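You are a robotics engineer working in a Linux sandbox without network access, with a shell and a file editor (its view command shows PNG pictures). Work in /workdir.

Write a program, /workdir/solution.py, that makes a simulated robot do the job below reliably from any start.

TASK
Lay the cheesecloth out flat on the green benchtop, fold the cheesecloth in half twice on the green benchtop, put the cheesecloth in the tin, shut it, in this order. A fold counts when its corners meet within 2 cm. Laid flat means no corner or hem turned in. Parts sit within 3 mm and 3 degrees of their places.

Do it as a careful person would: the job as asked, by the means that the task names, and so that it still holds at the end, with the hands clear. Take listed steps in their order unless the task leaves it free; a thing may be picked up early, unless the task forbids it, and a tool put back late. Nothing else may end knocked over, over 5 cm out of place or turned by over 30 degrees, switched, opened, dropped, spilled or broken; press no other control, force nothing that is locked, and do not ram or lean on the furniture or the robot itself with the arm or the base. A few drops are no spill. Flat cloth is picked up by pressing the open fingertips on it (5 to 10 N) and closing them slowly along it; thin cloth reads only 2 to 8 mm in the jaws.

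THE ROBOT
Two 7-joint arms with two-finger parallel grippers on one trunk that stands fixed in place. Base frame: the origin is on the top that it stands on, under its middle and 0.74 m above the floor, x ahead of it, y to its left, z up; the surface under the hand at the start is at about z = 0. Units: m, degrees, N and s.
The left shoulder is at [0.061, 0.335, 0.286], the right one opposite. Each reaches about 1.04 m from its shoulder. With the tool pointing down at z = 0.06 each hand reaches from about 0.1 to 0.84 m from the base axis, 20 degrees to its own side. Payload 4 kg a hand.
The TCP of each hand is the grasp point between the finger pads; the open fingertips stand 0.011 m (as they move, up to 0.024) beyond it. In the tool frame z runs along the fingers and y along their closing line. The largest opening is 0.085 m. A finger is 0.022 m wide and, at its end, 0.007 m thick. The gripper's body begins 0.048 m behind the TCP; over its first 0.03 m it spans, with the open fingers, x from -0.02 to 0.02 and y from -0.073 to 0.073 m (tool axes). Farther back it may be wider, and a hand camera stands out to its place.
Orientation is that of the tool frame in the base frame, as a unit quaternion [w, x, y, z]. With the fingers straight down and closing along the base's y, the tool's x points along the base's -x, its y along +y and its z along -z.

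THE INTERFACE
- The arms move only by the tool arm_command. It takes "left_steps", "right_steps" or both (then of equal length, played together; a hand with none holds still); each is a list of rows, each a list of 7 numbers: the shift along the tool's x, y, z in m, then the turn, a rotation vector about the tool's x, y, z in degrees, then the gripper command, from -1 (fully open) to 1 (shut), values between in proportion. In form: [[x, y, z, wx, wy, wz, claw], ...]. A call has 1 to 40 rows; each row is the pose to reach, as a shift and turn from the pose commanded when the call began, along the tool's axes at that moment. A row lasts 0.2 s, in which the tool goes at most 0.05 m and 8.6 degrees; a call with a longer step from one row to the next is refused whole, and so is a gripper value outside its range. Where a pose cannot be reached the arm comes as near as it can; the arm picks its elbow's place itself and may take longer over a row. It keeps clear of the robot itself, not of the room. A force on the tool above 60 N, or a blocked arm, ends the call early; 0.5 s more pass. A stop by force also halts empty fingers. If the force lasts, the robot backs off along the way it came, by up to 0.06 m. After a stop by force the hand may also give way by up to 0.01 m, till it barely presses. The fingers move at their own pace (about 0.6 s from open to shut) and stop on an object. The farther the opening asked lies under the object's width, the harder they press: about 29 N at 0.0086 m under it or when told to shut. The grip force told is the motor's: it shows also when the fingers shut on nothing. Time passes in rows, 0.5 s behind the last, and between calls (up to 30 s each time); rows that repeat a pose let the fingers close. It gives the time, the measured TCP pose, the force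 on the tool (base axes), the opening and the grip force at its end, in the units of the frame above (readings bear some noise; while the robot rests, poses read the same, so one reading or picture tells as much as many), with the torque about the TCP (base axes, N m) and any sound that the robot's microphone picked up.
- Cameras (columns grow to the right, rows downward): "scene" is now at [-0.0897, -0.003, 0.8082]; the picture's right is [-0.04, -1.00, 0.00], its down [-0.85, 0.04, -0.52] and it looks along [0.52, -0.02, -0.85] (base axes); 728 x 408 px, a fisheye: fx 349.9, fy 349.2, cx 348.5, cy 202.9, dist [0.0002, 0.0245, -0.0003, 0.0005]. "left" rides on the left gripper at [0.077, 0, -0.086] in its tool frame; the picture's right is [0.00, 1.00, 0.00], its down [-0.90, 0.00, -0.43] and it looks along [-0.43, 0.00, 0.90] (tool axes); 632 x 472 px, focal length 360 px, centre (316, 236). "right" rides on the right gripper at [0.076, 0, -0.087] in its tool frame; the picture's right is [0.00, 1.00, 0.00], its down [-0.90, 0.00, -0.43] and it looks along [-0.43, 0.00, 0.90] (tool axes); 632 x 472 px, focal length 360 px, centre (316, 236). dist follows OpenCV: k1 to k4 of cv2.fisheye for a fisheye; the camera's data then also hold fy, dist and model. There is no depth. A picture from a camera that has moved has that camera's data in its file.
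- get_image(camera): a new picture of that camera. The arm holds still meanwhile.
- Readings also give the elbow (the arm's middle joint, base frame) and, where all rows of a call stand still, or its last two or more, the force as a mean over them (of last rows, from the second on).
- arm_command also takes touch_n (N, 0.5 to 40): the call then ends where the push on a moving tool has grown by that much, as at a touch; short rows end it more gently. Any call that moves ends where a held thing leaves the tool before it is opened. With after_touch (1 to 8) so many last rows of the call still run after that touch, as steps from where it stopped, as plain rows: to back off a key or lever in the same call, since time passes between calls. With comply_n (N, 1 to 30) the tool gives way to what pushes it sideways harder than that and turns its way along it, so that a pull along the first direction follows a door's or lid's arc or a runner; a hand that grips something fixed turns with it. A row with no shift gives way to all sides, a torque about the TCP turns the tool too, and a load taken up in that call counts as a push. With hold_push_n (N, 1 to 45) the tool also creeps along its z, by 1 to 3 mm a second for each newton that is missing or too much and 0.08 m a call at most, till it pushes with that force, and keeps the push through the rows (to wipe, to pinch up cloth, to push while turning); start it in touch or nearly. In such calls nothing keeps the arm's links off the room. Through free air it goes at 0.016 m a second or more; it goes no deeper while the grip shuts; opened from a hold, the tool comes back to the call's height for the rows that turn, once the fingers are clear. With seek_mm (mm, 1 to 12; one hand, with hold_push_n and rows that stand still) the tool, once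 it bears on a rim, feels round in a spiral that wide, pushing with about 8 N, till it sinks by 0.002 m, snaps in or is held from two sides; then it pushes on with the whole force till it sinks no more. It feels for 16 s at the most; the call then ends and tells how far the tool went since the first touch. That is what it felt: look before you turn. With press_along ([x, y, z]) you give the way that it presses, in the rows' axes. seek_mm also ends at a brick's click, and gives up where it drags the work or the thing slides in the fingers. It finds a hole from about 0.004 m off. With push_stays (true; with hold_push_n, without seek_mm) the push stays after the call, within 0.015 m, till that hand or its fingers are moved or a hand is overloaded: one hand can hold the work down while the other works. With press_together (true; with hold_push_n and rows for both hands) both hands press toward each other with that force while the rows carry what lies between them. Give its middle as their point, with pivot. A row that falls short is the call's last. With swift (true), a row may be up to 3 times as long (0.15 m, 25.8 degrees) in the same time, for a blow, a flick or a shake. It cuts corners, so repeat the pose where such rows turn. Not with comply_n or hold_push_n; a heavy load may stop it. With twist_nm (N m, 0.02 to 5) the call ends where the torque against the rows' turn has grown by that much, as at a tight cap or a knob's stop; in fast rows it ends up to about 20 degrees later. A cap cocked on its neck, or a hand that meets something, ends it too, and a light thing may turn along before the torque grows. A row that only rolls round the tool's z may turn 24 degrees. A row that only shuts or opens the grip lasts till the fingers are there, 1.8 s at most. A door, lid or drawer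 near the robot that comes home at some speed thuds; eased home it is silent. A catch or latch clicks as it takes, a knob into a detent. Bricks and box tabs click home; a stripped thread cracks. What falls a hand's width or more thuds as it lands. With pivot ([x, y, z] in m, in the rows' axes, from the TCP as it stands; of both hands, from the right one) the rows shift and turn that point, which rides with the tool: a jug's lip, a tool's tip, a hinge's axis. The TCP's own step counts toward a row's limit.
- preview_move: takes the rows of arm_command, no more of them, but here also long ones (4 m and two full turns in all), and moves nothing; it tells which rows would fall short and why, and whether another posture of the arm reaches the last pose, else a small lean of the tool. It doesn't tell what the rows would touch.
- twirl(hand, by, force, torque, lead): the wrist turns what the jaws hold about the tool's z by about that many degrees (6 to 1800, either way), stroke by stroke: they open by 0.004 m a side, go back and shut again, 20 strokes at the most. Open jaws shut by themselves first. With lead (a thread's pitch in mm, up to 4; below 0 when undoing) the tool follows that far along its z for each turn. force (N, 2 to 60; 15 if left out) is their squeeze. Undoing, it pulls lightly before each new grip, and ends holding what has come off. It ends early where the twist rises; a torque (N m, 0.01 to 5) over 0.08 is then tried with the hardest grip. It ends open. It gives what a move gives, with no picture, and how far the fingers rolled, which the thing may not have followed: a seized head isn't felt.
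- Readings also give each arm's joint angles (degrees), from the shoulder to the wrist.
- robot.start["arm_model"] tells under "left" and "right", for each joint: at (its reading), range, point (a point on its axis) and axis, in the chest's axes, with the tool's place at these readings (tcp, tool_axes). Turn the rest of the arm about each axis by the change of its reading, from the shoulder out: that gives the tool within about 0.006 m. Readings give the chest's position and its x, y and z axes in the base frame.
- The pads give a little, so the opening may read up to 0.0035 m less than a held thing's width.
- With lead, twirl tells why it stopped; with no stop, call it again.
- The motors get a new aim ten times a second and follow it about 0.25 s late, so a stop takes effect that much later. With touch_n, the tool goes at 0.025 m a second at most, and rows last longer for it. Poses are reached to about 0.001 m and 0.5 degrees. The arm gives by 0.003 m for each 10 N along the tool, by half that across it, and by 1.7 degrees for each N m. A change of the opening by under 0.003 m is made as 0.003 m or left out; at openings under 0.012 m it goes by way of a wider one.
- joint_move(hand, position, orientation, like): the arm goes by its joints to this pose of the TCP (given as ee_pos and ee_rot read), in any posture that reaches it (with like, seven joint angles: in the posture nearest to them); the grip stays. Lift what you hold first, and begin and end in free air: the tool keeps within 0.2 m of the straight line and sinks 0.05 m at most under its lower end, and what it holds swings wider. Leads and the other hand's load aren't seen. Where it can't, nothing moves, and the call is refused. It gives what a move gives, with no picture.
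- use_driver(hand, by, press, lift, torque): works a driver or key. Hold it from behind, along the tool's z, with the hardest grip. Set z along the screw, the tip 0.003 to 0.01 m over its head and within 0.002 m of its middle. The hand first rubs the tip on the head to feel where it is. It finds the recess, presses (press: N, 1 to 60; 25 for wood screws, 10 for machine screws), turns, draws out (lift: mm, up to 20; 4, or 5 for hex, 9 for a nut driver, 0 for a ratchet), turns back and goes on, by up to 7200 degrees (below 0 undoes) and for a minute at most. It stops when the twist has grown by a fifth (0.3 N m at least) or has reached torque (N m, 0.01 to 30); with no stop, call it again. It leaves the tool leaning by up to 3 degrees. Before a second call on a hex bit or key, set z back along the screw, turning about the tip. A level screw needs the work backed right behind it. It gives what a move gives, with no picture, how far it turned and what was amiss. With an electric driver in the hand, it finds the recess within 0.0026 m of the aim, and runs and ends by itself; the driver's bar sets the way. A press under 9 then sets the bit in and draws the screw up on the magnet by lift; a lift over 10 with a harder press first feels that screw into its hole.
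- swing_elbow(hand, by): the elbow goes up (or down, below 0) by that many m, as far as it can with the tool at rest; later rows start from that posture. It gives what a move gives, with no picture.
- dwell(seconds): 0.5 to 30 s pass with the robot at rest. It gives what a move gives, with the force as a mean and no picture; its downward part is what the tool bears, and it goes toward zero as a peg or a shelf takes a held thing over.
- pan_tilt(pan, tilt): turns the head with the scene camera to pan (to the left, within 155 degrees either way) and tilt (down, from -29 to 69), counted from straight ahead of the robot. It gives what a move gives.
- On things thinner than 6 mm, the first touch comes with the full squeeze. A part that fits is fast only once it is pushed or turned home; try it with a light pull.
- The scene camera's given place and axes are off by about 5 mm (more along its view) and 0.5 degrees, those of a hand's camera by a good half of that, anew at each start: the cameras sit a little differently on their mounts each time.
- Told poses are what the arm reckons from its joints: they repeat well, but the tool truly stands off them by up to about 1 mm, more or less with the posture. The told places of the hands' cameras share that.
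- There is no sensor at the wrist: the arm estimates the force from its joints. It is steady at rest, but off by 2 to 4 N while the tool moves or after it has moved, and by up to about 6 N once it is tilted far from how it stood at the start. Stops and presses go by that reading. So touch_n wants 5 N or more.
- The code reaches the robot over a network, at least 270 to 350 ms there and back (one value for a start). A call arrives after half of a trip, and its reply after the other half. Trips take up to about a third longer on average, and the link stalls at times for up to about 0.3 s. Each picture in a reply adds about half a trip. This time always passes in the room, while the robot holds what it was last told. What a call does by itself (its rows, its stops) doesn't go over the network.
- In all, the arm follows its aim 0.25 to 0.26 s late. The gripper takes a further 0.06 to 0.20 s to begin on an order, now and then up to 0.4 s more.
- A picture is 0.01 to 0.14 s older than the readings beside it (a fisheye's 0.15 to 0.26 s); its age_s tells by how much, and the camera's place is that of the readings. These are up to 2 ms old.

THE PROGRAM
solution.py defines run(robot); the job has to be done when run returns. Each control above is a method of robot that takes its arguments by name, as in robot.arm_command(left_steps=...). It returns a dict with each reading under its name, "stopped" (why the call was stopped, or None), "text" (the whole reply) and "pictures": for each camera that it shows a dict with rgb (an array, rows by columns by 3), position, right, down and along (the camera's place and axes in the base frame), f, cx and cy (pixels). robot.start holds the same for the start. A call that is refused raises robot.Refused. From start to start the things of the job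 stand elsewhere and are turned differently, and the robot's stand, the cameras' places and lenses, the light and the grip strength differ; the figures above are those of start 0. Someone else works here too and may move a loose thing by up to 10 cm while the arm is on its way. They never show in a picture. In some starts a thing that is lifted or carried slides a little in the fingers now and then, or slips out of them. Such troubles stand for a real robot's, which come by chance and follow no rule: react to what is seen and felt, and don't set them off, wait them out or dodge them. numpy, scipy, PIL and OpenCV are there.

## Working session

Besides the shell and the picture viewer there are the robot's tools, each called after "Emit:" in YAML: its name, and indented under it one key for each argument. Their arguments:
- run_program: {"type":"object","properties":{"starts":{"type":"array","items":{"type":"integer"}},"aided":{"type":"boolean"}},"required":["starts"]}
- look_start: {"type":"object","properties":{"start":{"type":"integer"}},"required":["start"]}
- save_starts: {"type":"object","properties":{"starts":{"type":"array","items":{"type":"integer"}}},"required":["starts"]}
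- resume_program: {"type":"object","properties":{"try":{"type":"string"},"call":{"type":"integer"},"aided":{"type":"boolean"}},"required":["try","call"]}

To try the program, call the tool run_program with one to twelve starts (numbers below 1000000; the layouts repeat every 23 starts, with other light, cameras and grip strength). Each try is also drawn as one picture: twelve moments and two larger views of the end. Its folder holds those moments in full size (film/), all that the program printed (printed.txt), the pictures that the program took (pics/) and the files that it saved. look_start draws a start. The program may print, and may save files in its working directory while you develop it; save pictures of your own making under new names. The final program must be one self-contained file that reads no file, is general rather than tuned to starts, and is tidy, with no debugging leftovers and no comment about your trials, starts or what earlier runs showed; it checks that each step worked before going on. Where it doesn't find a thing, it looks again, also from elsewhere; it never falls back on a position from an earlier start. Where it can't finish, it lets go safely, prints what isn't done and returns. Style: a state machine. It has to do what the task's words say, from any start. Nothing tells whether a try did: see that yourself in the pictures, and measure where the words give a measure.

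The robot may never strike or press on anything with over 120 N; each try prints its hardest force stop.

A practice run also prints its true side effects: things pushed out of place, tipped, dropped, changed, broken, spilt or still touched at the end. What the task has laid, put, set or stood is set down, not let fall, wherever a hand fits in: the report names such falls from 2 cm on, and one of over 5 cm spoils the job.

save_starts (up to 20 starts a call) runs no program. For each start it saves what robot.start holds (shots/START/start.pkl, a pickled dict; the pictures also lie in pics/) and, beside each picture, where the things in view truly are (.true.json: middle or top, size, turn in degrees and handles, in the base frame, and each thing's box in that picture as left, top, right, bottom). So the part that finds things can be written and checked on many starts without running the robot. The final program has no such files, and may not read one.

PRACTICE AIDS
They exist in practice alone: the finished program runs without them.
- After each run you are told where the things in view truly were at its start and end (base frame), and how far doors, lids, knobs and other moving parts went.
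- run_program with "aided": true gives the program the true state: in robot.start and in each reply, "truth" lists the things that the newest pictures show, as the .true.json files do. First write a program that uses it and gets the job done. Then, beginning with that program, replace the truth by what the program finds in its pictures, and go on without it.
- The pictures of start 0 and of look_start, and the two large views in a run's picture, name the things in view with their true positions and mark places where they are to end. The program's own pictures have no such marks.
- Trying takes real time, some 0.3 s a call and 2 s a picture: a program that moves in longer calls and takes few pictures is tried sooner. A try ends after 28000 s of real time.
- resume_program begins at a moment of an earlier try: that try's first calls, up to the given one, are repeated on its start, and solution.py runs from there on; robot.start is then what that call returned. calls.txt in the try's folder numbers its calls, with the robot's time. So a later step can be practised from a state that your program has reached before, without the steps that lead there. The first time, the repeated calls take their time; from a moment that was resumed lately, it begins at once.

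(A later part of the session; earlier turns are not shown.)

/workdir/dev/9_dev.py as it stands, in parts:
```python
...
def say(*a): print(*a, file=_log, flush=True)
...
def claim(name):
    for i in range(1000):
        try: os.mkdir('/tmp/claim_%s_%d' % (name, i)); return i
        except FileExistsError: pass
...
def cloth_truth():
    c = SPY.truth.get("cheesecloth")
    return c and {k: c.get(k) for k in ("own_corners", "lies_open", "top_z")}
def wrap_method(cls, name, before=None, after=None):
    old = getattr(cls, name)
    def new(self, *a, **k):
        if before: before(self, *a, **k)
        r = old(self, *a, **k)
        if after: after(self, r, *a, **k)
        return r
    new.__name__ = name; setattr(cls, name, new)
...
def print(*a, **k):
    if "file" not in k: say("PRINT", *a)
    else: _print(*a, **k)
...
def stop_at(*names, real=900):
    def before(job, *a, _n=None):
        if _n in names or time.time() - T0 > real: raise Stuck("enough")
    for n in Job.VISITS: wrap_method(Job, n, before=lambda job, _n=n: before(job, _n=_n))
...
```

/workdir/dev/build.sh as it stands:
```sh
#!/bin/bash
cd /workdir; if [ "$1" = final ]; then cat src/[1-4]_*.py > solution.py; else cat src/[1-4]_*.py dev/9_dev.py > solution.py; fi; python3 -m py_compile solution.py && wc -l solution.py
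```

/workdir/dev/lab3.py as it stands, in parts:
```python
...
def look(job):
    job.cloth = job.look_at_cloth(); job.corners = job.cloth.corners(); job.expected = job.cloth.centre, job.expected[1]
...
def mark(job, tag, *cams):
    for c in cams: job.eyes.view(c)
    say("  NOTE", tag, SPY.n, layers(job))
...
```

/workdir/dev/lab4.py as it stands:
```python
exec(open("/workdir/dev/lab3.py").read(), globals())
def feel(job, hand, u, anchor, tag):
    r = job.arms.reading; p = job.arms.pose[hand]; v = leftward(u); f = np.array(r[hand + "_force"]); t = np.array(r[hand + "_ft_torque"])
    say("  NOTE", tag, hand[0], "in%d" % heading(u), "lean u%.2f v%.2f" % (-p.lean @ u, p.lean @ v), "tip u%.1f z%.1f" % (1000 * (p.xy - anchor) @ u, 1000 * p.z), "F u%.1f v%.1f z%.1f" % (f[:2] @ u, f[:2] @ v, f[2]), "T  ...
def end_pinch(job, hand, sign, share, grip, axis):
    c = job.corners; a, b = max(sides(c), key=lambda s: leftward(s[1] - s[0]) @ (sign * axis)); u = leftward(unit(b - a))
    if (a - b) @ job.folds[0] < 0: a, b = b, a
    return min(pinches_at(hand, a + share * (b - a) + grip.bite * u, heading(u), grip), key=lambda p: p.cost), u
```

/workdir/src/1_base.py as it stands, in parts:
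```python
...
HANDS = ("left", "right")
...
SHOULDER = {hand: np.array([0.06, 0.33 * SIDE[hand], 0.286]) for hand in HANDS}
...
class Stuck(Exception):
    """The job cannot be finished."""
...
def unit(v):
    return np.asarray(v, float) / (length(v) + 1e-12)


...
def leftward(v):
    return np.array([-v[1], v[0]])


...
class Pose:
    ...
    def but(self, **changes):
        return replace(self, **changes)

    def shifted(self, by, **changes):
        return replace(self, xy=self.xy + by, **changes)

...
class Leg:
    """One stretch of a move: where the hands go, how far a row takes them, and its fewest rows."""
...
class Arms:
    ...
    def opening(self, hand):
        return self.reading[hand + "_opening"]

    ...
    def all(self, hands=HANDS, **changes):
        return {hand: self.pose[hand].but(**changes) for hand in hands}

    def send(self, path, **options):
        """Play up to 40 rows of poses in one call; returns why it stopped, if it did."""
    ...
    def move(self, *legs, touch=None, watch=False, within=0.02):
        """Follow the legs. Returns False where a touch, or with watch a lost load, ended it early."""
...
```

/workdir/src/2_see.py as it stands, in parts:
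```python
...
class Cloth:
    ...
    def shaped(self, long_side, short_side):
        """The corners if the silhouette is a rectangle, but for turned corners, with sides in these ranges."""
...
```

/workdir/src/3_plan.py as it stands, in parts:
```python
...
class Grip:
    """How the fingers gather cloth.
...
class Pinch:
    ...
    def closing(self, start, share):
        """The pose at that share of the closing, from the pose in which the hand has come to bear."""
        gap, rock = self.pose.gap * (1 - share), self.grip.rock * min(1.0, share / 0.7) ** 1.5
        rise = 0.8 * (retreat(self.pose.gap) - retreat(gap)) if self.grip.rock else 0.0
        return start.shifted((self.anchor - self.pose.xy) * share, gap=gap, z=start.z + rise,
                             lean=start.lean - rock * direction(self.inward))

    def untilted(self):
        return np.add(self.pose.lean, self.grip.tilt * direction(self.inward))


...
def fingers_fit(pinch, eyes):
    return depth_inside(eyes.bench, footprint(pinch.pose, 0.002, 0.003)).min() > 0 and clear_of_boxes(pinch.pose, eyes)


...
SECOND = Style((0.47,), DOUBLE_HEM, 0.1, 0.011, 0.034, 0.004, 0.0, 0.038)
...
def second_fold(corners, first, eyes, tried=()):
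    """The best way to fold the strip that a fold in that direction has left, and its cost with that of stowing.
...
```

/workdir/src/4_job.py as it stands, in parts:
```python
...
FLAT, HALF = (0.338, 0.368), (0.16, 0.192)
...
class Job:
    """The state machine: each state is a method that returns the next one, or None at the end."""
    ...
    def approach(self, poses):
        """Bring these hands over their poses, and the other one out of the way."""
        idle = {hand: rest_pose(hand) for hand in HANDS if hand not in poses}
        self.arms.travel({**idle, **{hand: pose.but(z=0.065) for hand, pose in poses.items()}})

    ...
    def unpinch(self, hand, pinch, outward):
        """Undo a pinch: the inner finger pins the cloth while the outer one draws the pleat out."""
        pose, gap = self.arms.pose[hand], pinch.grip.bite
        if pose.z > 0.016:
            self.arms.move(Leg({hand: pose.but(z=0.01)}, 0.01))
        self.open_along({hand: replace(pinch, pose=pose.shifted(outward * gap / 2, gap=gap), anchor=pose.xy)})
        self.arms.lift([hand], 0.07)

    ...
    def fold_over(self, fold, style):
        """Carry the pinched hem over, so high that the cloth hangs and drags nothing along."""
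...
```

```bash
cd /workdir; cat >> dev/lab4.py <<'EOF'
def trial(job, hand, sign, share, axis, tilt=2.4, pre="none", rows=9, bite=0.035, push=22, rock=5.6, d=0.005, margin=0.009):
    arms = job.arms; grip = Grip(bite, margin, tilt, rock, push)
    pinch, u = end_pinch(job, hand, sign, share, grip, axis)
    if pinch.cost > 0.6 or not fingers_fit(pinch, job.eyes): return None
    c = np.array(cloth_truth()["own_corners"]); c = c[np.argsort(np.linalg.norm(c[:, :2] - pinch.anchor, axis=1))[:2]]; c = c[np.argsort(c[:, 2])]
    start = pinch.pose.shifted(-d * u) if pre != "none" else pinch.pose
    if pre == "light": start = start.but(lean=pinch.untilted())
    job.approach({hand: start}); arms.move({hand: start.but(z=0.001 + 0.002 * (pre == "light"))}, touch=14)
    if pre == "light":
        arms.send([arms.all([hand])] * 3, hold_push_n=5); now = arms.pose[hand]
        arms.send([{hand: now.shifted(d * u * s)} for s in (0.33, 0.66, 1, 1)], hold_push_n=5); now = arms.pose[hand]
        arms.send([{hand: now.but(lean=now.lean - tilt * u)}] * 5, hold_push_n=push)
    else:
        arms.send([arms.all([hand])] * 5, hold_push_n=push); now = arms.pose[hand]
        if pre == "full": arms.send([{hand: now.shifted(d * u * s)} for s in (0.33, 0.66, 1, 1)], hold_push_n=push)
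    f0 = np.array(arms.reading[hand + "_force"][:2]) @ u; t0 = (arms.pose[hand].xy - pinch.anchor) @ u
    stopped = arms.send([{hand: pinch.closing(arms.pose[hand], s)} for s in (*np.linspace(0, 1, rows)[1:], 1.0)], hold_push_n=push)[1]
    f1 = np.array(arms.reading[hand + "_force"][:2]) @ u; o1 = arms.opening(hand); t1 = (arms.pose[hand].xy - pinch.anchor) @ u
    arms.move(Leg({hand: arms.pose[hand].but(z=arms.pose[hand].z + 0.02, lean=pinch.untilted())}, 0.01), within=1.0)
    say("  TRIAL", json.dumps(dict(hand=hand, sign=sign, share=share, tilt=tilt, pre=pre, rows=rows, bite=bite, push=push, rock=rock, d=d, margin=margin, radial=round(float(unit(pinch.anchor - SHOULDER[hand][:2]) @ u), 2), f0=round(f0, 1), f1=round(f1, 1), t0=round(1000 * t0, 1), t1=round(1000 * t1, 1),
        shut=round(1000 * o1, 1), op=round(1000 * arms.opening(hand), 1), stopped=bool(stopped), true=[int(1000 * (pinch.anchor - q[:2]) @ u) for q in c], n=SPY.n)))
    return pinch, u
EOF
cat > dev/variant.py <<'EOF'
exec(open("/workdir/dev/lab4.py").read(), globals())
_rng = np.random.default_rng(claim("b101") + 100); _old = Job.fold_again; _did = []
def fold_again(job):
    if not _did:
        _did.append(1); axis = leftward(job.folds[0]); axis *= np.sign(axis[1])
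        for k in range(10):
            if time.time() - T0 > 1350: break
            sign = 1 if k % 2 == 0 else -1; hands = list(_rng.permutation(HANDS))
            kw = dict(tilt=float(_rng.choice([2.4, 3.6])), pre=str(_rng.choice(["none", "light", "full"])), rows=int(_rng.choice([9, 16])))
            for hand in map(str, hands):
                r = trial(job, hand, sign, (0.47, 0.3, 0.64, 0.47, 0.36)[k // 2], axis, **kw)
                if r: break
            if r: job.unpinch(hand, r[0], -r[1]); look(job)
    fold = second_fold(job.corners, job.folds[0], job.eyes)[1]
    if fold.cost == math.inf: raise Stuck("enough")
    job.pinch(fold.pinches); job.fold_over(fold, SECOND); look(job); mark(job, "folded")
    if job.cloth.shaped(HALF, HALF) is None: raise Stuck("enough")
    job.done = 3; return job.stow
Job.fold_again = fold_again
def check_packet(job): mark(job, "slid"); return job.stow
Job.check_packet = check_packet
wrap_method(Job, "check_tin", after=lambda job, r: mark(job, "tin"))
stop_at("take_out", "bring_lid", real=1650)
EOF
dev/build.sh
```

```text
2122 solution.py
```

Emit:
run_program:
  starts: [345,346,347,348,349,353,354,355,357,358,364,366]
  aided: true

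```text
start 345: the program ran to its end; ended at 653 s after 256 calls; force stops 0; side effects: none; picture: runs/101_start345/film.png
truly, at the start (base frame, m): cheesecloth middle [0.363, -0.005, 0.021], its own corners [[0.33, -0.099, 0.001], [0.294, 0.02, 0.001], [0.263, 0.051, 0.03], [0.48, -0.039, 0.001]], 25% lying open; green benchtop top [0.28, -0.05, 0.0], turned -90.0 degrees; cloth tin top [0.351, 0.32, 0.004], turned 64.0 degrees; tin middle [0.351, 0.32, 0.023], turned 64.0 degrees; blue tin lid middle [0.354, -0.369, 0.022], turned -25.0 degrees
truly, at the end (base frame, m): cheesecloth middle [0.309, 0.038, 0.007], its own corners [[0.224, 0.095, 0.009], [0.255, 0.135, 0.001], [0.229, 0.133, 0.014], [0.233, 0.127, 0.013]], 26% lying open; green benchtop top [0.28, -0.05, 0.0], turned -90.0 degrees; cloth tin top [0.351, 0.32, 0.004], turned 64.0 degrees; tin middle [0.351, 0.32, 0.023], turned 64.0 degrees; blue tin lid middle [0.403, -0.463, 0.022], turned 0.0 degrees

start 346: the program ran to its end; ended at 626 s after 249 calls; force stops 0; side effects: none; picture: runs/101_start346/film.png
truly, at the start (base frame, m): cheesecloth middle [0.416, -0.023, 0.02], its own corners [[0.339, -0.086, 0.001], [0.355, 0.043, 0.001], [0.379, 0.076, 0.038], [0.511, -0.107, 0.001]], 27% lying open; green benchtop top [0.28, -0.05, 0.0], turned -90.0 degrees; cloth tin top [0.3, 0.342, 0.004], turned -75.0 degrees; tin middle [0.3, 0.342, 0.023], turned -75.0 degrees; blue tin lid middle [0.43, -0.336, 0.022], turned 11.0 degrees
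truly, at the end (base frame, m): cheesecloth middle [0.293, 0.345, 0.009], its own corners [[0.391, 0.268, 0.008], [0.394, 0.268, 0.005], [0.393, 0.301, 0.019], [0.384, 0.282, 0.012]], 27% lying open; green benchtop top [0.28, -0.05, 0.0], turned -90.0 degrees; cloth tin top [0.3, 0.342, 0.004], turned -75.0 degrees; tin middle [0.3, 0.342, 0.023], turned -75.0 degrees; blue tin lid middle [0.429, -0.451, 0.022], turned 0.0 degrees

start 347: the program ran to its end; ended at 646 s after 243 calls; force stops 0; side effects: none; picture: runs/101_start347/film.png
truly, at the start (base frame, m): cheesecloth middle [0.336, 0.224, 0.02], its own corners [[0.254, 0.161, 0.001], [0.264, 0.288, 0.001], [0.283, 0.318, 0.037], [0.417, 0.129, 0.001]], 28% lying open; green benchtop top [0.18, 0.25, 0.0], turned -90.0 degrees; cloth tin top [0.262, 0.541, 0.004], turned -98.0 degrees; tin middle [0.262, 0.541, 0.023], turned -98.0 degrees; blue tin lid middle [0.224, -0.03, 0.022], turned 95.0 degrees
truly, at the end (base frame, m): cheesecloth middle [0.259, 0.538, 0.009], its own corners [[0.159, 0.466, 0.005], [0.162, 0.465, 0.007], [0.168, 0.462, 0.017], [0.166, 0.475, 0.014]], 25% lying open; green benchtop top [0.18, 0.25, 0.0], turned -90.0 degrees; cloth tin top [0.262, 0.541, 0.004], turned -98.0 degrees; tin middle [0.262, 0.541, 0.023], turned -98.0 degrees; blue tin lid middle [-0.018, 0.739, 0.022], turned 89.0 degrees

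start 348: the program ran to its end; ended at 641 s after 248 calls; force stops 0; side effects: none; picture: runs/101_start348/film.png
truly, at the start (base frame, m): cheesecloth middle [0.419, 0.119, 0.02], its own corners [[0.321, 0.127, 0.001], [0.421, 0.192, 0.001], [0.472, 0.219, 0.04], [0.395, -0.003, 0.001]], 26% lying open; green benchtop top [0.304, 0.191, 0.0], turned -135.0 degrees; cloth tin top [0.625, 0.396, 0.004], turned -166.0 degrees; tin middle [0.625, 0.396, 0.023], turned -166.0 degrees; blue tin lid middle [0.193, -0.099, 0.022], turned 140.0 degrees
truly, at the end (base frame, m): cheesecloth middle [0.339, 0.181, 0.006], its own corners [[0.339, 0.289, 0.027], [0.347, 0.307, 0.001], [0.318, 0.289, 0.017], [0.335, 0.286, 0.013]], 27% lying open; green benchtop top [0.304, 0.191, 0.0], turned -135.0 degrees; cloth tin top [0.625, 0.396, 0.004], turned -166.0 degrees; tin middle [0.625, 0.396, 0.023], turned -166.0 degrees; blue tin lid middle [0.537, 0.716, 0.022], turned 135.0 degrees

start 349: the program ran to its end; ended at 643 s after 246 calls; force stops 0; side effects: none; picture: runs/101_start349/film.png
truly, at the start (base frame, m): cheesecloth middle [0.474, -0.049, 0.021], its own corners [[0.415, -0.137, 0.001], [0.412, -0.01, 0.001], [0.412, 0.079, 0.007], [0.553, -0.136, 0.002]], 29% lying open; green benchtop top [0.28, -0.05, 0.0], turned -90.0 degrees; cloth tin top [0.433, 0.358, 0.004], turned 179.0 degrees; tin middle [0.433, 0.358, 0.023], turned 179.0 degrees; blue tin lid middle [0.324, -0.34, 0.022], turned 112.0 degrees
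truly, at the end (base frame, m): cheesecloth middle [0.429, 0.344, 0.008], its own corners [[0.51, 0.279, 0.025], [0.505, 0.244, 0.005], [0.503, 0.244, 0.011], [0.494, 0.252, 0.03]], 27% lying open; green benchtop top [0.28, -0.05, 0.0], turned -90.0 degrees; cloth tin top [0.433, 0.358, 0.004], turned 179.0 degrees; tin middle [0.433, 0.358, 0.023], turned 179.0 degrees; blue tin lid middle [0.33, -0.412, 0.022], turned 93.0 degrees

start 353: the program ran to its end; ended at 538 s after 218 calls; force stops 0; side effects: none; picture: runs/101_start353/film.png
truly, at the start (base frame, m): cheesecloth middle [0.412, 0.101, 0.019], its own corners [[0.308, 0.094, 0.001], [0.407, 0.176, 0.001], [0.436, 0.22, 0.019], [0.42, -0.017, 0.001]], 28% lying open; green benchtop top [0.304, 0.191, 0.0], turned -135.0 degrees; cloth tin top [0.646, 0.325, 0.004], turned 158.0 degrees; tin middle [0.646, 0.325, 0.023], turned 158.0 degrees; blue tin lid middle [0.222, -0.107, 0.022], turned 41.0 degrees
truly, at the end (base frame, m): cheesecloth middle [0.637, 0.314, 0.009], its own corners [[0.522, 0.261, 0.007], [0.535, 0.297, 0.023], [0.525, 0.263, 0.021], [0.528, 0.258, 0.008]], 27% lying open; green benchtop top [0.304, 0.191, 0.0], turned -135.0 degrees; cloth tin top [0.646, 0.325, 0.004], turned 158.0 degrees; tin middle [0.646, 0.325, 0.023], turned 158.0 degrees; blue tin lid middle [0.391, 0.558, 0.022], turned 46.0 degrees

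start 354: the program ran to its end; ended at 625 s after 253 calls; force stops 0; side effects: none; picture: runs/101_start354/film.png
truly, at the start (base frame, m): cheesecloth middle [0.466, -0.089, 0.02], its own corners [[0.385, -0.145, 0.001], [0.417, -0.026, 0.001], [0.441, 0.015, 0.042], [0.51, -0.183, 0.001]], 24% lying open; green benchtop top [0.28, -0.05, 0.0], turned -90.0 degrees; cloth tin top [0.42, 0.331, 0.004], turned 64.0 degrees; tin middle [0.42, 0.331, 0.023], turned 64.0 degrees; blue tin lid middle [0.35, -0.44, 0.022], turned -51.0 degrees
truly, at the end (base frame, m): cheesecloth middle [0.346, 0.005, 0.006], its own corners [[0.279, 0.118, 0.003], [0.282, 0.107, 0.002], [0.287, 0.075, 0.026], [0.287, 0.036, 0.017]], 27% lying open; green benchtop top [0.28, -0.05, 0.0], turned -90.0 degrees; cloth tin top [0.42, 0.331, 0.004], turned 64.0 degrees; tin middle [0.42, 0.331, 0.023], turned 64.0 degrees; blue tin lid middle [0.347, -0.468, 0.022], turned -90.0 degrees

start 355: the program ran to its end; ended at 603 s after 231 calls; force stops 0; side effects: none; picture: runs/101_start355/film.png
truly, at the start (base frame, m): cheesecloth middle [0.435, 0.119, 0.02], its own corners [[0.332, 0.121, 0.001], [0.426, 0.202, 0.001], [0.478, 0.223, 0.049], [0.409, 0.016, 0.015]], 26% lying open; green benchtop top [0.304, 0.191, 0.0], turned -135.0 degrees; cloth tin top [0.648, 0.409, 0.004], turned 9.0 degrees; tin middle [0.648, 0.409, 0.023], turned 9.0 degrees; blue tin lid middle [0.201, -0.156, 0.022], turned -42.0 degrees
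truly, at the end (base frame, m): cheesecloth middle [0.647, 0.405, 0.01], its own corners [[0.535, 0.474, 0.005], [0.564, 0.469, 0.015], [0.554, 0.464, 0.013], [0.538, 0.453, 0.007]], 27% lying open; green benchtop top [0.304, 0.191, 0.0], turned -135.0 degrees; cloth tin top [0.648, 0.409, 0.004], turned 9.0 degrees; tin middle [0.648, 0.409, 0.023], turned 9.0 degrees; blue tin lid middle [0.547, 0.734, 0.022], turned -45.0 degrees

start 357: the program ran to its end; ended at 633 s after 252 calls; force stops 0; side effects: none; picture: runs/101_start357/film.png
truly, at the start (base frame, m): cheesecloth middle [0.428, -0.002, 0.019], its own corners [[0.353, -0.074, 0.001], [0.378, 0.052, 0.001], [0.392, 0.059, 0.016], [0.515, -0.099, 0.002]], 28% lying open; green benchtop top [0.28, -0.05, 0.0], turned -90.0 degrees; cloth tin top [0.293, 0.372, 0.004], turned -154.0 degrees; tin middle [0.293, 0.372, 0.023], turned -154.0 degrees; blue tin lid middle [0.354, -0.362, 0.022], turned -16.0 degrees
truly, at the end (base frame, m): cheesecloth middle [0.29, 0.367, 0.009], its own corners [[0.39, 0.339, 0.018], [0.39, 0.306, 0.005], [0.408, 0.313, 0.005], [0.408, 0.348, 0.02]], 28% lying open; green benchtop top [0.28, -0.05, 0.0], turned -90.0 degrees; cloth tin top [0.293, 0.372, 0.004], turned -154.0 degrees; tin middle [0.293, 0.372, 0.023], turned -154.0 degrees; blue tin lid middle [0.457, -0.43, 0.022], turned 1.0 degrees

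start 358: the program ran to its end; ended at 671 s after 248 calls; force stops 0; side effects: none; picture: runs/101_start358/film.png
truly, at the start (base frame, m): cheesecloth middle [0.127, 0.128, 0.019], its own corners [[0.205, 0.163, 0.001], [0.197, 0.058, 0.001], [0.171, 0.055, 0.038], [-0.001, 0.2, 0.001]], 27% lying open; green benchtop top [0.27, 0.1, 0.0], turned 90.0 degrees; cloth tin top [0.346, -0.271, 0.004], turned 81.0 degrees; tin middle [0.346, -0.271, 0.023], turned 81.0 degrees; blue tin lid middle [0.263, 0.35, 0.022], turned -98.0 degrees
truly, at the end (base frame, m): cheesecloth middle [0.349, -0.27, 0.009], its own corners [[0.288, -0.164, 0.005], [0.291, -0.168, 0.016], [0.271, -0.223, 0.018], [0.272, -0.236, 0.012]], 26% lying open; green benchtop top [0.27, 0.1, 0.0], turned 90.0 degrees; cloth tin top [0.346, -0.271, 0.004], turned 81.0 degrees; tin middle [0.346, -0.271, 0.023], turned 81.0 degrees; blue tin lid middle [0.297, 0.481, 0.022], turned -90.0 degrees

start 364: the program ran to its end; ended at 595 s after 241 calls; force stops 0; side effects: none; picture: runs/101_start364/film.png
truly, at the start (base frame, m): cheesecloth middle [0.406, -0.018, 0.02], its own corners [[0.323, -0.079, 0.001], [0.369, 0.035, 0.001], [0.383, 0.098, 0.041], [0.464, -0.122, 0.002]], 27% lying open; green benchtop top [0.28, -0.05, 0.0], turned -90.0 degrees; cloth tin top [0.471, 0.386, 0.004], turned -83.0 degrees; tin middle [0.471, 0.386, 0.023], turned -83.0 degrees; blue tin lid middle [0.35, -0.439, 0.022], turned -59.0 degrees
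truly, at the end (base frame, m): cheesecloth middle [0.297, 0.1, 0.006], its own corners [[0.224, 0.182, 0.025], [0.249, 0.217, 0.001], [0.23, 0.189, 0.007], [0.231, 0.191, 0.003]], 26% lying open; green benchtop top [0.28, -0.05, 0.0], turned -90.0 degrees; cloth tin top [0.471, 0.386, 0.004], turned -83.0 degrees; tin middle [0.471, 0.386, 0.023], turned -83.0 degrees; blue tin lid middle [0.35, -0.439, 0.022], turned -59.0 degrees

start 366: the program ran to its end; ended at 745 s after 307 calls; force stops 0; side effects: none; picture: runs/101_start366/film.png
truly, at the start (base frame, m): cheesecloth middle [0.369, -0.016, 0.017], its own corners [[0.299, -0.095, 0.001], [0.303, 0.026, 0.001], [0.276, 0.082, 0.001], [0.544, -0.052, 0.002]], 36% lying open; green benchtop top [0.28, -0.05, 0.0], turned -90.0 degrees; cloth tin top [0.373, 0.347, 0.004], turned 130.0 degrees; tin middle [0.373, 0.347, 0.023], turned 130.0 degrees; blue tin lid middle [0.362, -0.361, 0.022], turned 124.0 degrees
truly, at the end (base frame, m): cheesecloth middle [0.427, -0.008, 0.003], its own corners [[0.576, -0.2, 0.012], [0.552, 0.087, 0.007], [0.276, 0.186, 0.008], [0.239, -0.161, 0.004]], 90% lying open; green benchtop top [0.28, -0.05, 0.0], turned -90.0 degrees; cloth tin top [0.373, 0.347, 0.004], turned 130.0 degrees; tin middle [0.373, 0.347, 0.023], turned 130.0 degrees; blue tin lid middle [0.328, -0.447, 0.022], turned 91.0 degrees
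```

```bash
cd /workdir; cat > dev/t.py <<'EOF'
import glob,json,sys,numpy as np,collections
R=[]
for run in sys.argv[1].split(','):
  for d in sorted(glob.glob('/workdir/runs/%s_start*'%run)):
    T=[json.loads(l[8:]) for l in open(d+'/log.txt') if l.startswith('  TRIAL')]
    for k,t in enumerate(T): t['k']=k//2; t['start']=d[-3:]; t['fav']=t['radial']>0; t['cfg']=t['hand'][0]+str(t['sign'])
    R+=T; print(d[-3:],' '.join('%4.1f%s'%(t['op'],'!' if t['stopped'] else ' ') for t in T))
for key in sys.argv[2].split(','):
    g=collections.defaultdict(list)
    for t in R: g[tuple(t[k] for k in key.split('+'))].append(t)
    for v,ts in sorted(g.items()):
        o=np.array([t['op'] for t in ts]); print('%-10s %-22s n%3d good %.2f low %.2f mid %.2f high %.2f'%(key,v,len(o),((o>5)&(o<8.5)).mean(),(o<3.8).mean(),((o>=3.8)&(o<=5)).mean(),(o>=8.5).mean()))
EOF
python3 dev/t.py 101 fav,cfg,pre,tilt,rows,k,fav+pre,tilt+pre; python3 dev/kk.py 101; grep -H "NOTE\|CRASH\|Error" runs/101*/log.txt | cut -c14-150
```

```text
345  5.3   6.8   8.4   8.4   2.4   6.8  10.8   7.7  11.2   6.4 
346  2.4   6.8   2.4   6.1   3.7   6.8   2.4   7.1   2.4   5.4 
347  2.4   6.4   3.6   6.4   2.7   7.2   3.2  11.2   3.2  10.0 
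348  5.3   5.9   2.8   3.1 
349  3.0   2.2   5.9   3.0   7.0   2.2   4.4   3.0   4.4   3.0 
353  2.5   6.5   2.1   2.5   4.4   2.5   6.1   2.1   4.4 
354  2.3   3.1   2.0   2.7   2.3   3.1   2.0   3.1   2.3   3.1 
355  2.7!  2.7   3.5   3.5   4.3   2.4   3.5   3.2   6.5   1.6!
357  3.5!  2.6   2.6   2.6   6.4   3.2   3.2  10.9   1.9  11.2 
358  5.6   2.0   3.9   4.5   1.7 
364  6.3   6.3   6.6   3.8   8.0   7.3   6.3  10.5   8.0   6.3 
366 
fav        (False,)               n 53 good 0.36 low 0.45 mid 0.09 high 0.09
fav        (True,)                n 45 good 0.29 low 0.60 mid 0.07 high 0.04
cfg        ('l-1',)               n 25 good 0.44 low 0.40 mid 0.12 high 0.04
cfg        ('l1',)                n 24 good 0.38 low 0.46 mid 0.12 high 0.04
cfg        ('r-1',)               n 24 good 0.33 low 0.46 mid 0.04 high 0.17
cfg        ('r1',)                n 25 good 0.16 low 0.76 mid 0.04 high 0.04
pre        ('full',)              n 34 good 0.32 low 0.56 mid 0.03 high 0.09
pre        ('light',)             n 27 good 0.33 low 0.59 mid 0.04 high 0.04
pre        ('none',)              n 37 good 0.32 low 0.43 mid 0.16 high 0.08
tilt       (2.4,)                 n 42 good 0.26 low 0.64 mid 0.05 high 0.05
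tilt       (3.6,)                 n 56 good 0.38 low 0.43 mid 0.11 high 0.09
rows       (9,)                   n 47 good 0.40 low 0.47 mid 0.04 high 0.09
rows       (16,)                  n 51 good 0.25 low 0.57 mid 0.12 high 0.06
k          (0,)                   n 22 good 0.45 low 0.55 mid 0.00 high 0.00
k          (1,)                   n 22 good 0.27 low 0.59 mid 0.14 high 0.00
k          (2,)                   n 19 good 0.37 low 0.53 mid 0.11 high 0.00
k          (3,)                   n 18 good 0.22 low 0.50 mid 0.06 high 0.22
k          (4,)                   n 17 good 0.29 low 0.41 mid 0.12 high 0.18
fav+pre    (False, 'full')        n 17 good 0.41 low 0.47 mid 0.00 high 0.12
fav+pre    (False, 'light')       n 12 good 0.33 low 0.58 mid 0.00 high 0.08
fav+pre    (False, 'none')        n 24 good 0.33 low 0.38 mid 0.21 high 0.08
fav+pre    (True, 'full')         n 17 good 0.24 low 0.65 mid 0.06 high 0.06
fav+pre    (True, 'light')        n 15 good 0.33 low 0.60 mid 0.07 high 0.00
fav+pre    (True, 'none')         n 13 good 0.31 low 0.54 mid 0.08 high 0.08
tilt+pre   (2.4, 'full')          n 10 good 0.20 low 0.60 mid 0.00 high 0.20
tilt+pre   (2.4, 'light')         n 16 good 0.25 low 0.69 mid 0.06 high 0.00
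tilt+pre   (2.4, 'none')          n 16 good 0.31 low 0.62 mid 0.06 high 0.00
tilt+pre   (3.6, 'full')          n 24 good 0.38 low 0.54 mid 0.04 high 0.04
tilt+pre   (3.6, 'light')         n 11 good 0.45 low 0.45 mid 0.00 high 0.09
tilt+pre   (3.6, 'none')          n 21 good 0.33 low 0.29 mid 0.24 high 0.14
345: sv <make_room: the knob is not between the fingers> sv s <spread: slip> s F1 D45K44/44 D26K29/29 i D0K13/2 D0K19/14 <enough> t=652.5 real=1313
346: sv s3 F1 D2K10/2 D0K6/3 > ST[3.1] <enough> t=625.0 real=1448
347: sv s3 i F1 D0K7/7 D3K6/6 ST[3.6] <enough> t=645.4 real=1400
348: sv s2 F1 D14K17/17 D0K7/6 i D16K18/18 D0K7/6 i D15K18/18 D0K7/6 s2 F1 D24K15/15 D4K10/7 i D10K13/13 D4K10/7 <enough> t=639.9 real=1471
349: sv s2 i F1 D3K5/5 D1K5/5 > ST[2.2] <enough> t=642.0 real=1493
353: sv s2 F1 D3K3/3 D0K5/4 > ST[2.1] <enough> t=536.9 real=1240
354: sv s2 i s i F1 D6K23/18 D0K8/7 <enough> t=624.7 real=1370
355: sv s2 F1 D7K8/8 D0K5/4 > ST[3.2] <enough> t=601.9 real=1503
357: sv <make_room: the knob is not between the fingers> sv s2 F1 D8K10/10 D0K16/16 > ST[3.5] <enough> t=632.7 real=1485
358: sv s2 F1 s3 F1 D0K8/8 D24K25/23 i D0K8/8 D7K15/10 > ST[2.8] <enough> t=669.8 real=1607
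364: sv s3 F1 D10K16/10 D0K6/5 i D1K9/2 D0K5/4 <enough> t=594.7 real=1430
366: sv <make_room: the knob is not between the fingers> sv s <spread: empty> s3 i i s2 i i s2 i i s <spread: slip> s <spread: slip> s <enough> t=744.9 real=1672
t345/log.txt:  NOTE folded 256 K51/50 (-28 11 9) (13 -19 1) (10 6 14) (4 2 13)
t346/log.txt:  NOTE folded 229 K35/32 (11 0 11) (9 -3 8) (-20 10 23) (0 -7 15)
t346/log.txt:  NOTE slid 238 K34/31 (10 0 10) (9 1 4) (-20 8 20) (0 -9 14)
t346/log.txt:  NOTE tin 249 K35/33 (11 -2 8) (12 0 5) (-20 7 19) (-3 -5 12)
t347/log.txt:  NOTE folded 232 K35/12 (2 4 1) (6 -2 1) (-2 -2 35) (-5 0 32)
t347/log.txt:  NOTE tin 243 K15/13 (0 4 5) (1 1 7) (5 -4 17) (-7 -2 14)
t348/log.txt:  NOTE folded 248 K37/34 (0 -5 27) (18 0 1) (-13 10 17) (-5 -4 13)
t349/log.txt:  NOTE folded 224 K32/21 (-11 5 27) (5 -3 1) (9 0 3) (-3 -2 28)
t349/log.txt:  NOTE slid 235 K31/20 (-11 3 27) (5 -1 1) (8 0 3) (-2 -3 27)
t349/log.txt:  NOTE tin 246 K40/35 (-24 8 25) (10 1 5) (10 0 11) (2 -9 30)
t353/log.txt:  NOTE folded 199 K39/29 (6 0 1) (-18 3 28) (3 3 15) (8 -8 2)
t353/log.txt:  NOTE slid 207 K38/28 (7 0 2) (-17 3 28) (3 3 14) (7 -8 2)
t353/log.txt:  NOTE tin 218 K42/39 (10 0 7) (-26 9 23) (6 -1 21) (8 -7 8)
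t354/log.txt:  NOTE folded 253 K83/82 (33 4 3) (22 1 2) (-8 -3 26) (-47 -2 17)
t355/log.txt:  NOTE folded 211 K23/19 (4 5 1) (-11 2 16) (0 -3 6) (6 -4 3)
t355/log.txt:  NOTE slid 220 K23/19 (4 5 1) (-11 2 16) (1 -2 6) (6 -5 3)
t355/log.txt:  NOTE tin 231 K31/30 (9 13 5) (-16 -2 15) (-5 -3 13) (13 -7 7)
t357/log.txt:  NOTE folded 232 K33/28 (-4 -9 18) (0 -12 1) (8 6 1) (-4 16 17)
t357/log.txt:  NOTE slid 241 K32/28 (-4 -10 18) (1 -12 1) (7 6 1) (-4 16 17)
t357/log.txt:  NOTE tin 252 K48/45 (-15 0 18) (14 -19 5) (16 0 5) (-15 19 20)
t358/log.txt:  NOTE folded 229 K68/68 (-4 2 1) (22 -3 12) (24 8 20) (-43 -8 18)
t358/log.txt:  NOTE slid 237 K61/58 (13 1 1) (13 0 10) (15 7 15) (-41 -8 29)
t358/log.txt:  NOTE tin 248 K74/73 (34 0 5) (30 -4 16) (-26 4 18) (-38 0 12)
t364/log.txt:  NOTE folded 241 K49/43 (-14 8 25) (24 -14 1) (-6 3 7) (-4 2 3)
```

```bash
cd /workdir; python3 - <<'EOF'
import glob,json,numpy as np
for d in sorted(glob.glob('runs/101_start*')):
    T=[json.loads(l[8:]) for l in open(d+'/log.txt') if l.startswith('  TRIAL')]
    for s in (1,-1):
        print(d[-3:],'%2d'%s,' | '.join('%s%s %3.1f%s sh%4.1f op%4.1f %2d/%2d'%(t['hand'][0],t['pre'][0],t['tilt'],'s' if t['rows']>9 else ' ',t['shut'],t['op'],*t['true']) for t in T if t['sign']==s))
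EOF
grep -h "TRUE" runs/101_start354/log.txt | tail -13 | head -3; grep -h "TRUE" runs/101_start346/log.txt | sed -n 4,6p
```

```text
345  1 ll 3.6  sh 5.5 op 5.3 35/33 | rn 3.6  sh 8.8 op 8.4 33/33 | rf 2.4  sh 7.3 op 2.4 33/34 | ln 3.6  sh11.2 op10.8 31/30 | rn 3.6  sh11.7 op11.2 31/30
345 -1 lf 2.4  sh 7.3 op 6.8 35/28 | ln 2.4  sh 8.8 op 8.4 35/27 | rn 3.6  sh 7.9 op 6.8 41/34 | rl 2.4  sh 7.7 op 7.7 36/28 | rl 3.6s sh 6.4 op 6.4 41/34
346  1 rf 3.6s sh 2.4 op 2.4 33/32 | rf 2.4  sh 4.1 op 2.4 39/39 | ln 2.4s sh 4.8 op 3.7 51/49 | rl 2.4  sh 6.5 op 2.4 44/41 | lf 2.4  sh 7.5 op 2.4 53/55
346 -1 ln 2.4  sh 7.1 op 6.8 27/30 | ln 2.4s sh 6.5 op 6.1 29/31 | ll 3.6s sh 7.1 op 6.8 37/37 | lf 3.6  sh 7.5 op 7.1 34/35 | rf 3.6s sh 5.4 op 5.4 42/41
347  1 rl 3.6s sh 2.4 op 2.4 32/31 | ln 2.4s sh 4.0 op 3.6 34/33 | rf 2.4  sh 2.7 op 2.7 35/35 | lf 2.4s sh 3.2 op 3.2 34/31 | rn 2.4s sh 3.2 op 3.2 35/37
347 -1 lf 3.6s sh 6.8 op 6.4 38/32 | ll 2.4s sh 6.8 op 6.4 38/35 | rf 3.6  sh 7.6 op 7.2 52/49 | rf 2.4s sh11.6 op11.2 35/35 | rn 3.6  sh10.4 op10.0 33/33
348  1 lf 2.4  sh 5.3 op 5.3 36/36 | rf 3.6  sh 2.8 op 2.8 38/33
348 -1 ll 3.6s sh 5.9 op 5.9 37/31 | rl 3.6s sh 4.5 op 3.1 36/29
349  1 rn 3.6s sh 3.3 op 3.0 32/35 | lf 3.6s sh 6.3 op 5.9 35/37 | lf 3.6  sh 7.8 op 7.0 47/44 | ln 3.6s sh 4.4 op 4.4 38/36 | rn 3.6s sh 5.9 op 4.4 42/40
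349 -1 ll 2.4  sh 2.2 op 2.2 30/33 | lf 3.6s sh 3.0 op 3.0 32/35 | lf 3.6  sh 2.2 op 2.2 30/36 | rf 3.6s sh 3.0 op 3.0 33/36 | rn 3.6  sh 3.0 op 3.0 30/33
353  1 ln 3.6s sh 2.9 op 2.5 33/32 | rf 3.6s sh 2.5 op 2.5 36/34 | lf 3.6  sh 5.5 op 2.5 33/34 | rl 3.6  sh 5.1 op 2.1 33/32
353 -1 ln 3.6  sh 6.8 op 6.5 27/31 | rl 2.4s sh 3.6 op 2.1 27/31 | ln 3.6s sh 4.4 op 4.4 13/35 | rf 3.6s sh 6.5 op 6.1 22/29 | rn 2.4s sh 4.4 op 4.4 25/29
354  1 lf 3.6  sh 5.5 op 2.3 32/15 | rl 2.4  sh 6.6 op 2.0 34/17 | ll 2.4s sh 6.2 op 2.3 32/16 | rf 2.4  sh 2.0 op 2.0 30/11 | rl 2.4  sh 6.2 op 2.3 44/30
354 -1 ln 3.6s sh 3.1 op 3.1 29/29 | rn 2.4s sh 5.1 op 2.7 28/31 | rl 2.4  sh 3.1 op 3.1 33/46 | ln 3.6s sh 3.5 op 3.1 34/43 | rn 2.4s sh 3.5 op 3.1 44/53
355  1 rf 3.6s sh 2.7 op 2.7 35/35 | ln 2.4  sh 3.5 op 3.5 34/36 | ln 3.6  sh 6.5 op 4.3 32/33 | rn 2.4  sh 7.3 op 3.5 30/34 | ln 2.4  sh 6.5 op 6.5 33/32
355 -1 rl 2.4s sh 3.2 op 2.7 27/27 | ln 3.6s sh 4.1 op 3.5 30/32 | rf 3.6s sh 2.4 op 2.4 33/33 | rn 2.4s sh 3.2 op 3.2 32/30 | lf 3.6s sh 4.1 op 1.6 31/32
357  1 ll 3.6s sh 3.8 op 3.5 31/29 | rn 2.4s sh 2.6 op 2.6 34/30 | ln 3.6s sh 6.7 op 6.4 30/25 | lf 3.6s sh 3.8 op 3.2 31/25 | rl 2.4  sh 7.0 op 1.9 31/25
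357 -1 ln 2.4  sh 3.2 op 2.6 32/34 | ll 3.6  sh 6.7 op 2.6 30/34 | rl 2.4s sh 3.5 op 3.2 33/38 | lf 2.4  sh11.2 op10.9 34/35 | rl 3.6s sh11.5 op11.2 34/35
358  1 ln 2.4  sh 5.6 op 5.6 27/33 | ln 3.6  sh 5.3 op 3.9 45/48 | rf 3.6  sh 4.8 op 1.7 33/36
358 -1 ll 2.4s sh 3.9 op 2.0 27/28 | ll 2.4s sh 4.5 op 4.5 35/30
364  1 rl 2.4s sh 6.6 op 6.3 32/29 | rl 3.6  sh 7.3 op 6.6 31/28 | ln 3.6  sh 8.4 op 8.0 43/40 | rf 3.6s sh 7.3 op 6.3 32/29 | ln 3.6  sh 8.4 op 8.0 37/34
364 -1 rn 3.6  sh 7.3 op 6.3 34/32 | lf 3.6s sh 7.3 op 3.8 37/36 | ll 2.4  sh 8.0 op 7.3 34/34 | rf 3.6s sh11.9 op10.5 34/33 | rf 3.6s sh 6.3 op 6.3 34/33
366  1 
366 -1 
  TRUE {"own_corners": [[0.611, 0.093, 0.009], [0.265, 0.082, 0.017], [0.26, -0.26, 0.001], [0.614, -0.249, 0.003]], "lies_open": 0.95, "top_z": 0.017}
  TRUE {"own_corners": [[0.262, 0.086, 0.013], [0.269, 0.084, 0.008], [0.246, -0.264, 0.001], [0.255, -0.248, 0.015]], "lies_open": 0.49, "top_z": 0.016}
  TRUE {"own_corners": [[0.262, 0.077, 0.014], [0.269, 0.076, 0.008], [0.253, -0.274, 0.001], [0.252, -0.257, 0.012]], "lies_open": 0.49, "top_z": 0.016}
  TRUE {"own_corners": [[0.583, 0.12, 0.009], [0.239, 0.108, 0.021], [0.235, -0.236, 0.001], [0.583, -0.234, 0.01]], "lies_open": 0.95, "top_z": 0.021}
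  TRUE {"own_corners": [[0.238, 0.118, 0.012], [0.236, 0.115, 0.006], [0.232, -0.236, 0.001], [0.234, -0.235, 0.011]], "lies_open": 0.51, "top_z": 0.012}
  TRUE {"own_corners": [[0.239, 0.116, 0.012], [0.237, 0.113, 0.005], [0.233, -0.233, 0.001], [0.241, -0.235, 0.012]], "lies_open": 0.5, "top_z": 0.015}
```

```bash
cd /workdir; cat > dev/st.py <<'EOF'
import glob,json,sys,numpy as np
def tr(l): return np.array(json.loads(l[l.index('{"own'):])['own_corners'])
for run in sys.argv[1].split(','):
  for d in sorted(glob.glob('/workdir/runs/%s_start*'%run)):
    L=open(d+'/log.txt').read().split('\n'); last=None
    for i,l in enumerate(L):
        if l.startswith('  TRUE') and 'own' in l: last=tr(l)
        if l.startswith('STATE stow'):
            seg=L[i+1:]; seg=seg[:next((k for k,x in enumerate(seg) if x.startswith('STATE')),len(seg))]
            p=[x for x in seg if x.startswith('  PINCH')]
            if not p: continue
            h,anchor,inw,yaw,lean,cost,_=eval(p[0][8:])[0]; u=np.array([np.cos(np.radians(inw)),np.sin(np.radians(inw))]); v=np.array([-u[1],u[0]]); v*=np.sign(v@(last[:,:2].mean(0)-anchor))
            o=np.argsort(last[:,2]); print(d[-3:],h,'lean',lean,'ops',[x.split(', [')[2].split('], ')[1] for x in seg if x.startswith('    #') and 'rows' in x][-6:])
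            for tag,c in [('before',last)]+[(x.split()[0],tr(x)) for x in seg if x.startswith(('  HELD','  RELEASED'))]:
                D=c[:,None]-c[None]; c=c[o]; print('   %-9s'%tag,' '.join('(%4d%4d%3d)'%(1000*(q-c[0])[:2]@u,1000*(q-c[0])[:2]@v,1000*q[2]) for q in c),'K%d/%d'%(1000*np.linalg.norm(D,axis=2).max(),1000*np.linalg.norm(D[...,:2],axis=2).max()))
EOF
python3 dev/st.py 101; python3 - <<'EOF'
import cv2,glob,numpy as np
ims=[]
for s in (346,347,349,353,355,357):
    f=sorted(glob.glob('/workdir/runs/101_start%d/v*.png'%s))
    row=[]
    for x in f[-2:]:
        im=cv2.imread(x); k=(len(im)-300)//2; row.append(im[k:k+300,k:k+300])
    ims.append(np.vstack(row))
cv2.imwrite('/tmp/m.png',np.hstack(ims))
EOF
```

```text
346 left lean [-2.0, 6.0] ops ['0.0367', '0.0031', '0.0031', '0.0031', '0.0031', '0.0303']
   before    (   0   0  4) (   0  -1 10) ( -10 -10 14) ( -28   8 20) K34/31
   HELD      (   0   0  5) (   0  -2  8) ( -15  -5 12) ( -31   9 19) K35/34
   RELEASED  (   0   0  5) (   0  -2  8) ( -16  -5 12) ( -31   9 19) K35/33
347 left lean [0.0, 6.0] ops ['0.0369', '0.0036', '0.0036', '0.0036', '0.0036', '0.0304']
   before    (   0   0  1) (   4  -7  1) (  -7  -5 32) (  -4  -7 35) K35/12
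   HELD      (   0   0  5) (   1  -3  7) (  -9  -8 15) (   3 -10 17) K16/13
   RELEASED  (   0   0  5) (   1  -3  7) (  -8  -7 14) (   4  -9 17) K15/13
349 left lean [-0.0, 6.0] ops ['0.0366', '0.003', '0.0022', '0.0022', '0.0022', '0.0303']
   before    (   0   0  1) (   3   2  3) ( -16   4 27) (  -7  -3 27) K31/20
   HELD      (   0   0  5) (   0  -2 10) ( -35   5 25) (  -8 -11 30) K40/35
   RELEASED  (   0   0  5) (   0  -2 11) ( -35   5 25) (  -8 -11 30) K40/35
353 left lean [4.0, 5.0] ops ['0.0372', '0.0044', '0.0021', '0.0021', '0.0021', '0.03']
   before    (   0   0  2) (   0  -9  2) (  -3   3 14) ( -24   4 28) K38/28
   HELD      (   0   0  7) (  -1  -6  8) (  -3  -1 22) ( -36  11 23) K42/39
   RELEASED  (   0   0  7) (  -1  -6  8) (  -3  -1 21) ( -36  12 23) K42/39
355 left lean [6.0, 2.0] ops ['0.0365', '0.0041', '0.0032', '0.0035', '0.0035', '0.0305']
   before    (   0   0  1) (   1 -11  3) (  -3  -8  6) ( -16  -1 16) K23/19
   HELD      (   0   0  5) (   3 -19  7) ( -15 -14 12) ( -23 -13 15) K28/27
   RELEASED  (   0   0  5) (   3 -20  7) ( -15 -15 13) ( -26 -13 15) K31/30
357 left lean [-3.0, 5.0] ops ['0.0368', '0.0038', '0.0035', '0.0035', '0.0038', '0.0301']
   before    (   0   0  1) (   6  20  1) (  -6  27 17) (  -5   0 18) K32/28
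   HELD      (   0   0  5) (   2  20  5) ( -29  35 20) ( -29  14 18) K48/45
   RELEASED  (   0   0  5) (   1  19  5) ( -29  35 20) ( -29  14 18) K48/45
358 right lean [-1.0, -6.0] ops ['0.0367', '0.0028', '0.0028', '0.0028', '0.0028', '0.03']
   before    (   0   0  1) (   0  -1 10) (   2   5 15) ( -54  -7 29) K61/58
   HELD      (   0   0  5) (  -2  -3 16) ( -60   7 18) ( -73   4 12) K74/73
   RELEASED  (   0   0  5) (  -3  -3 16) ( -60   7 18) ( -73   4 12) K74/73
```

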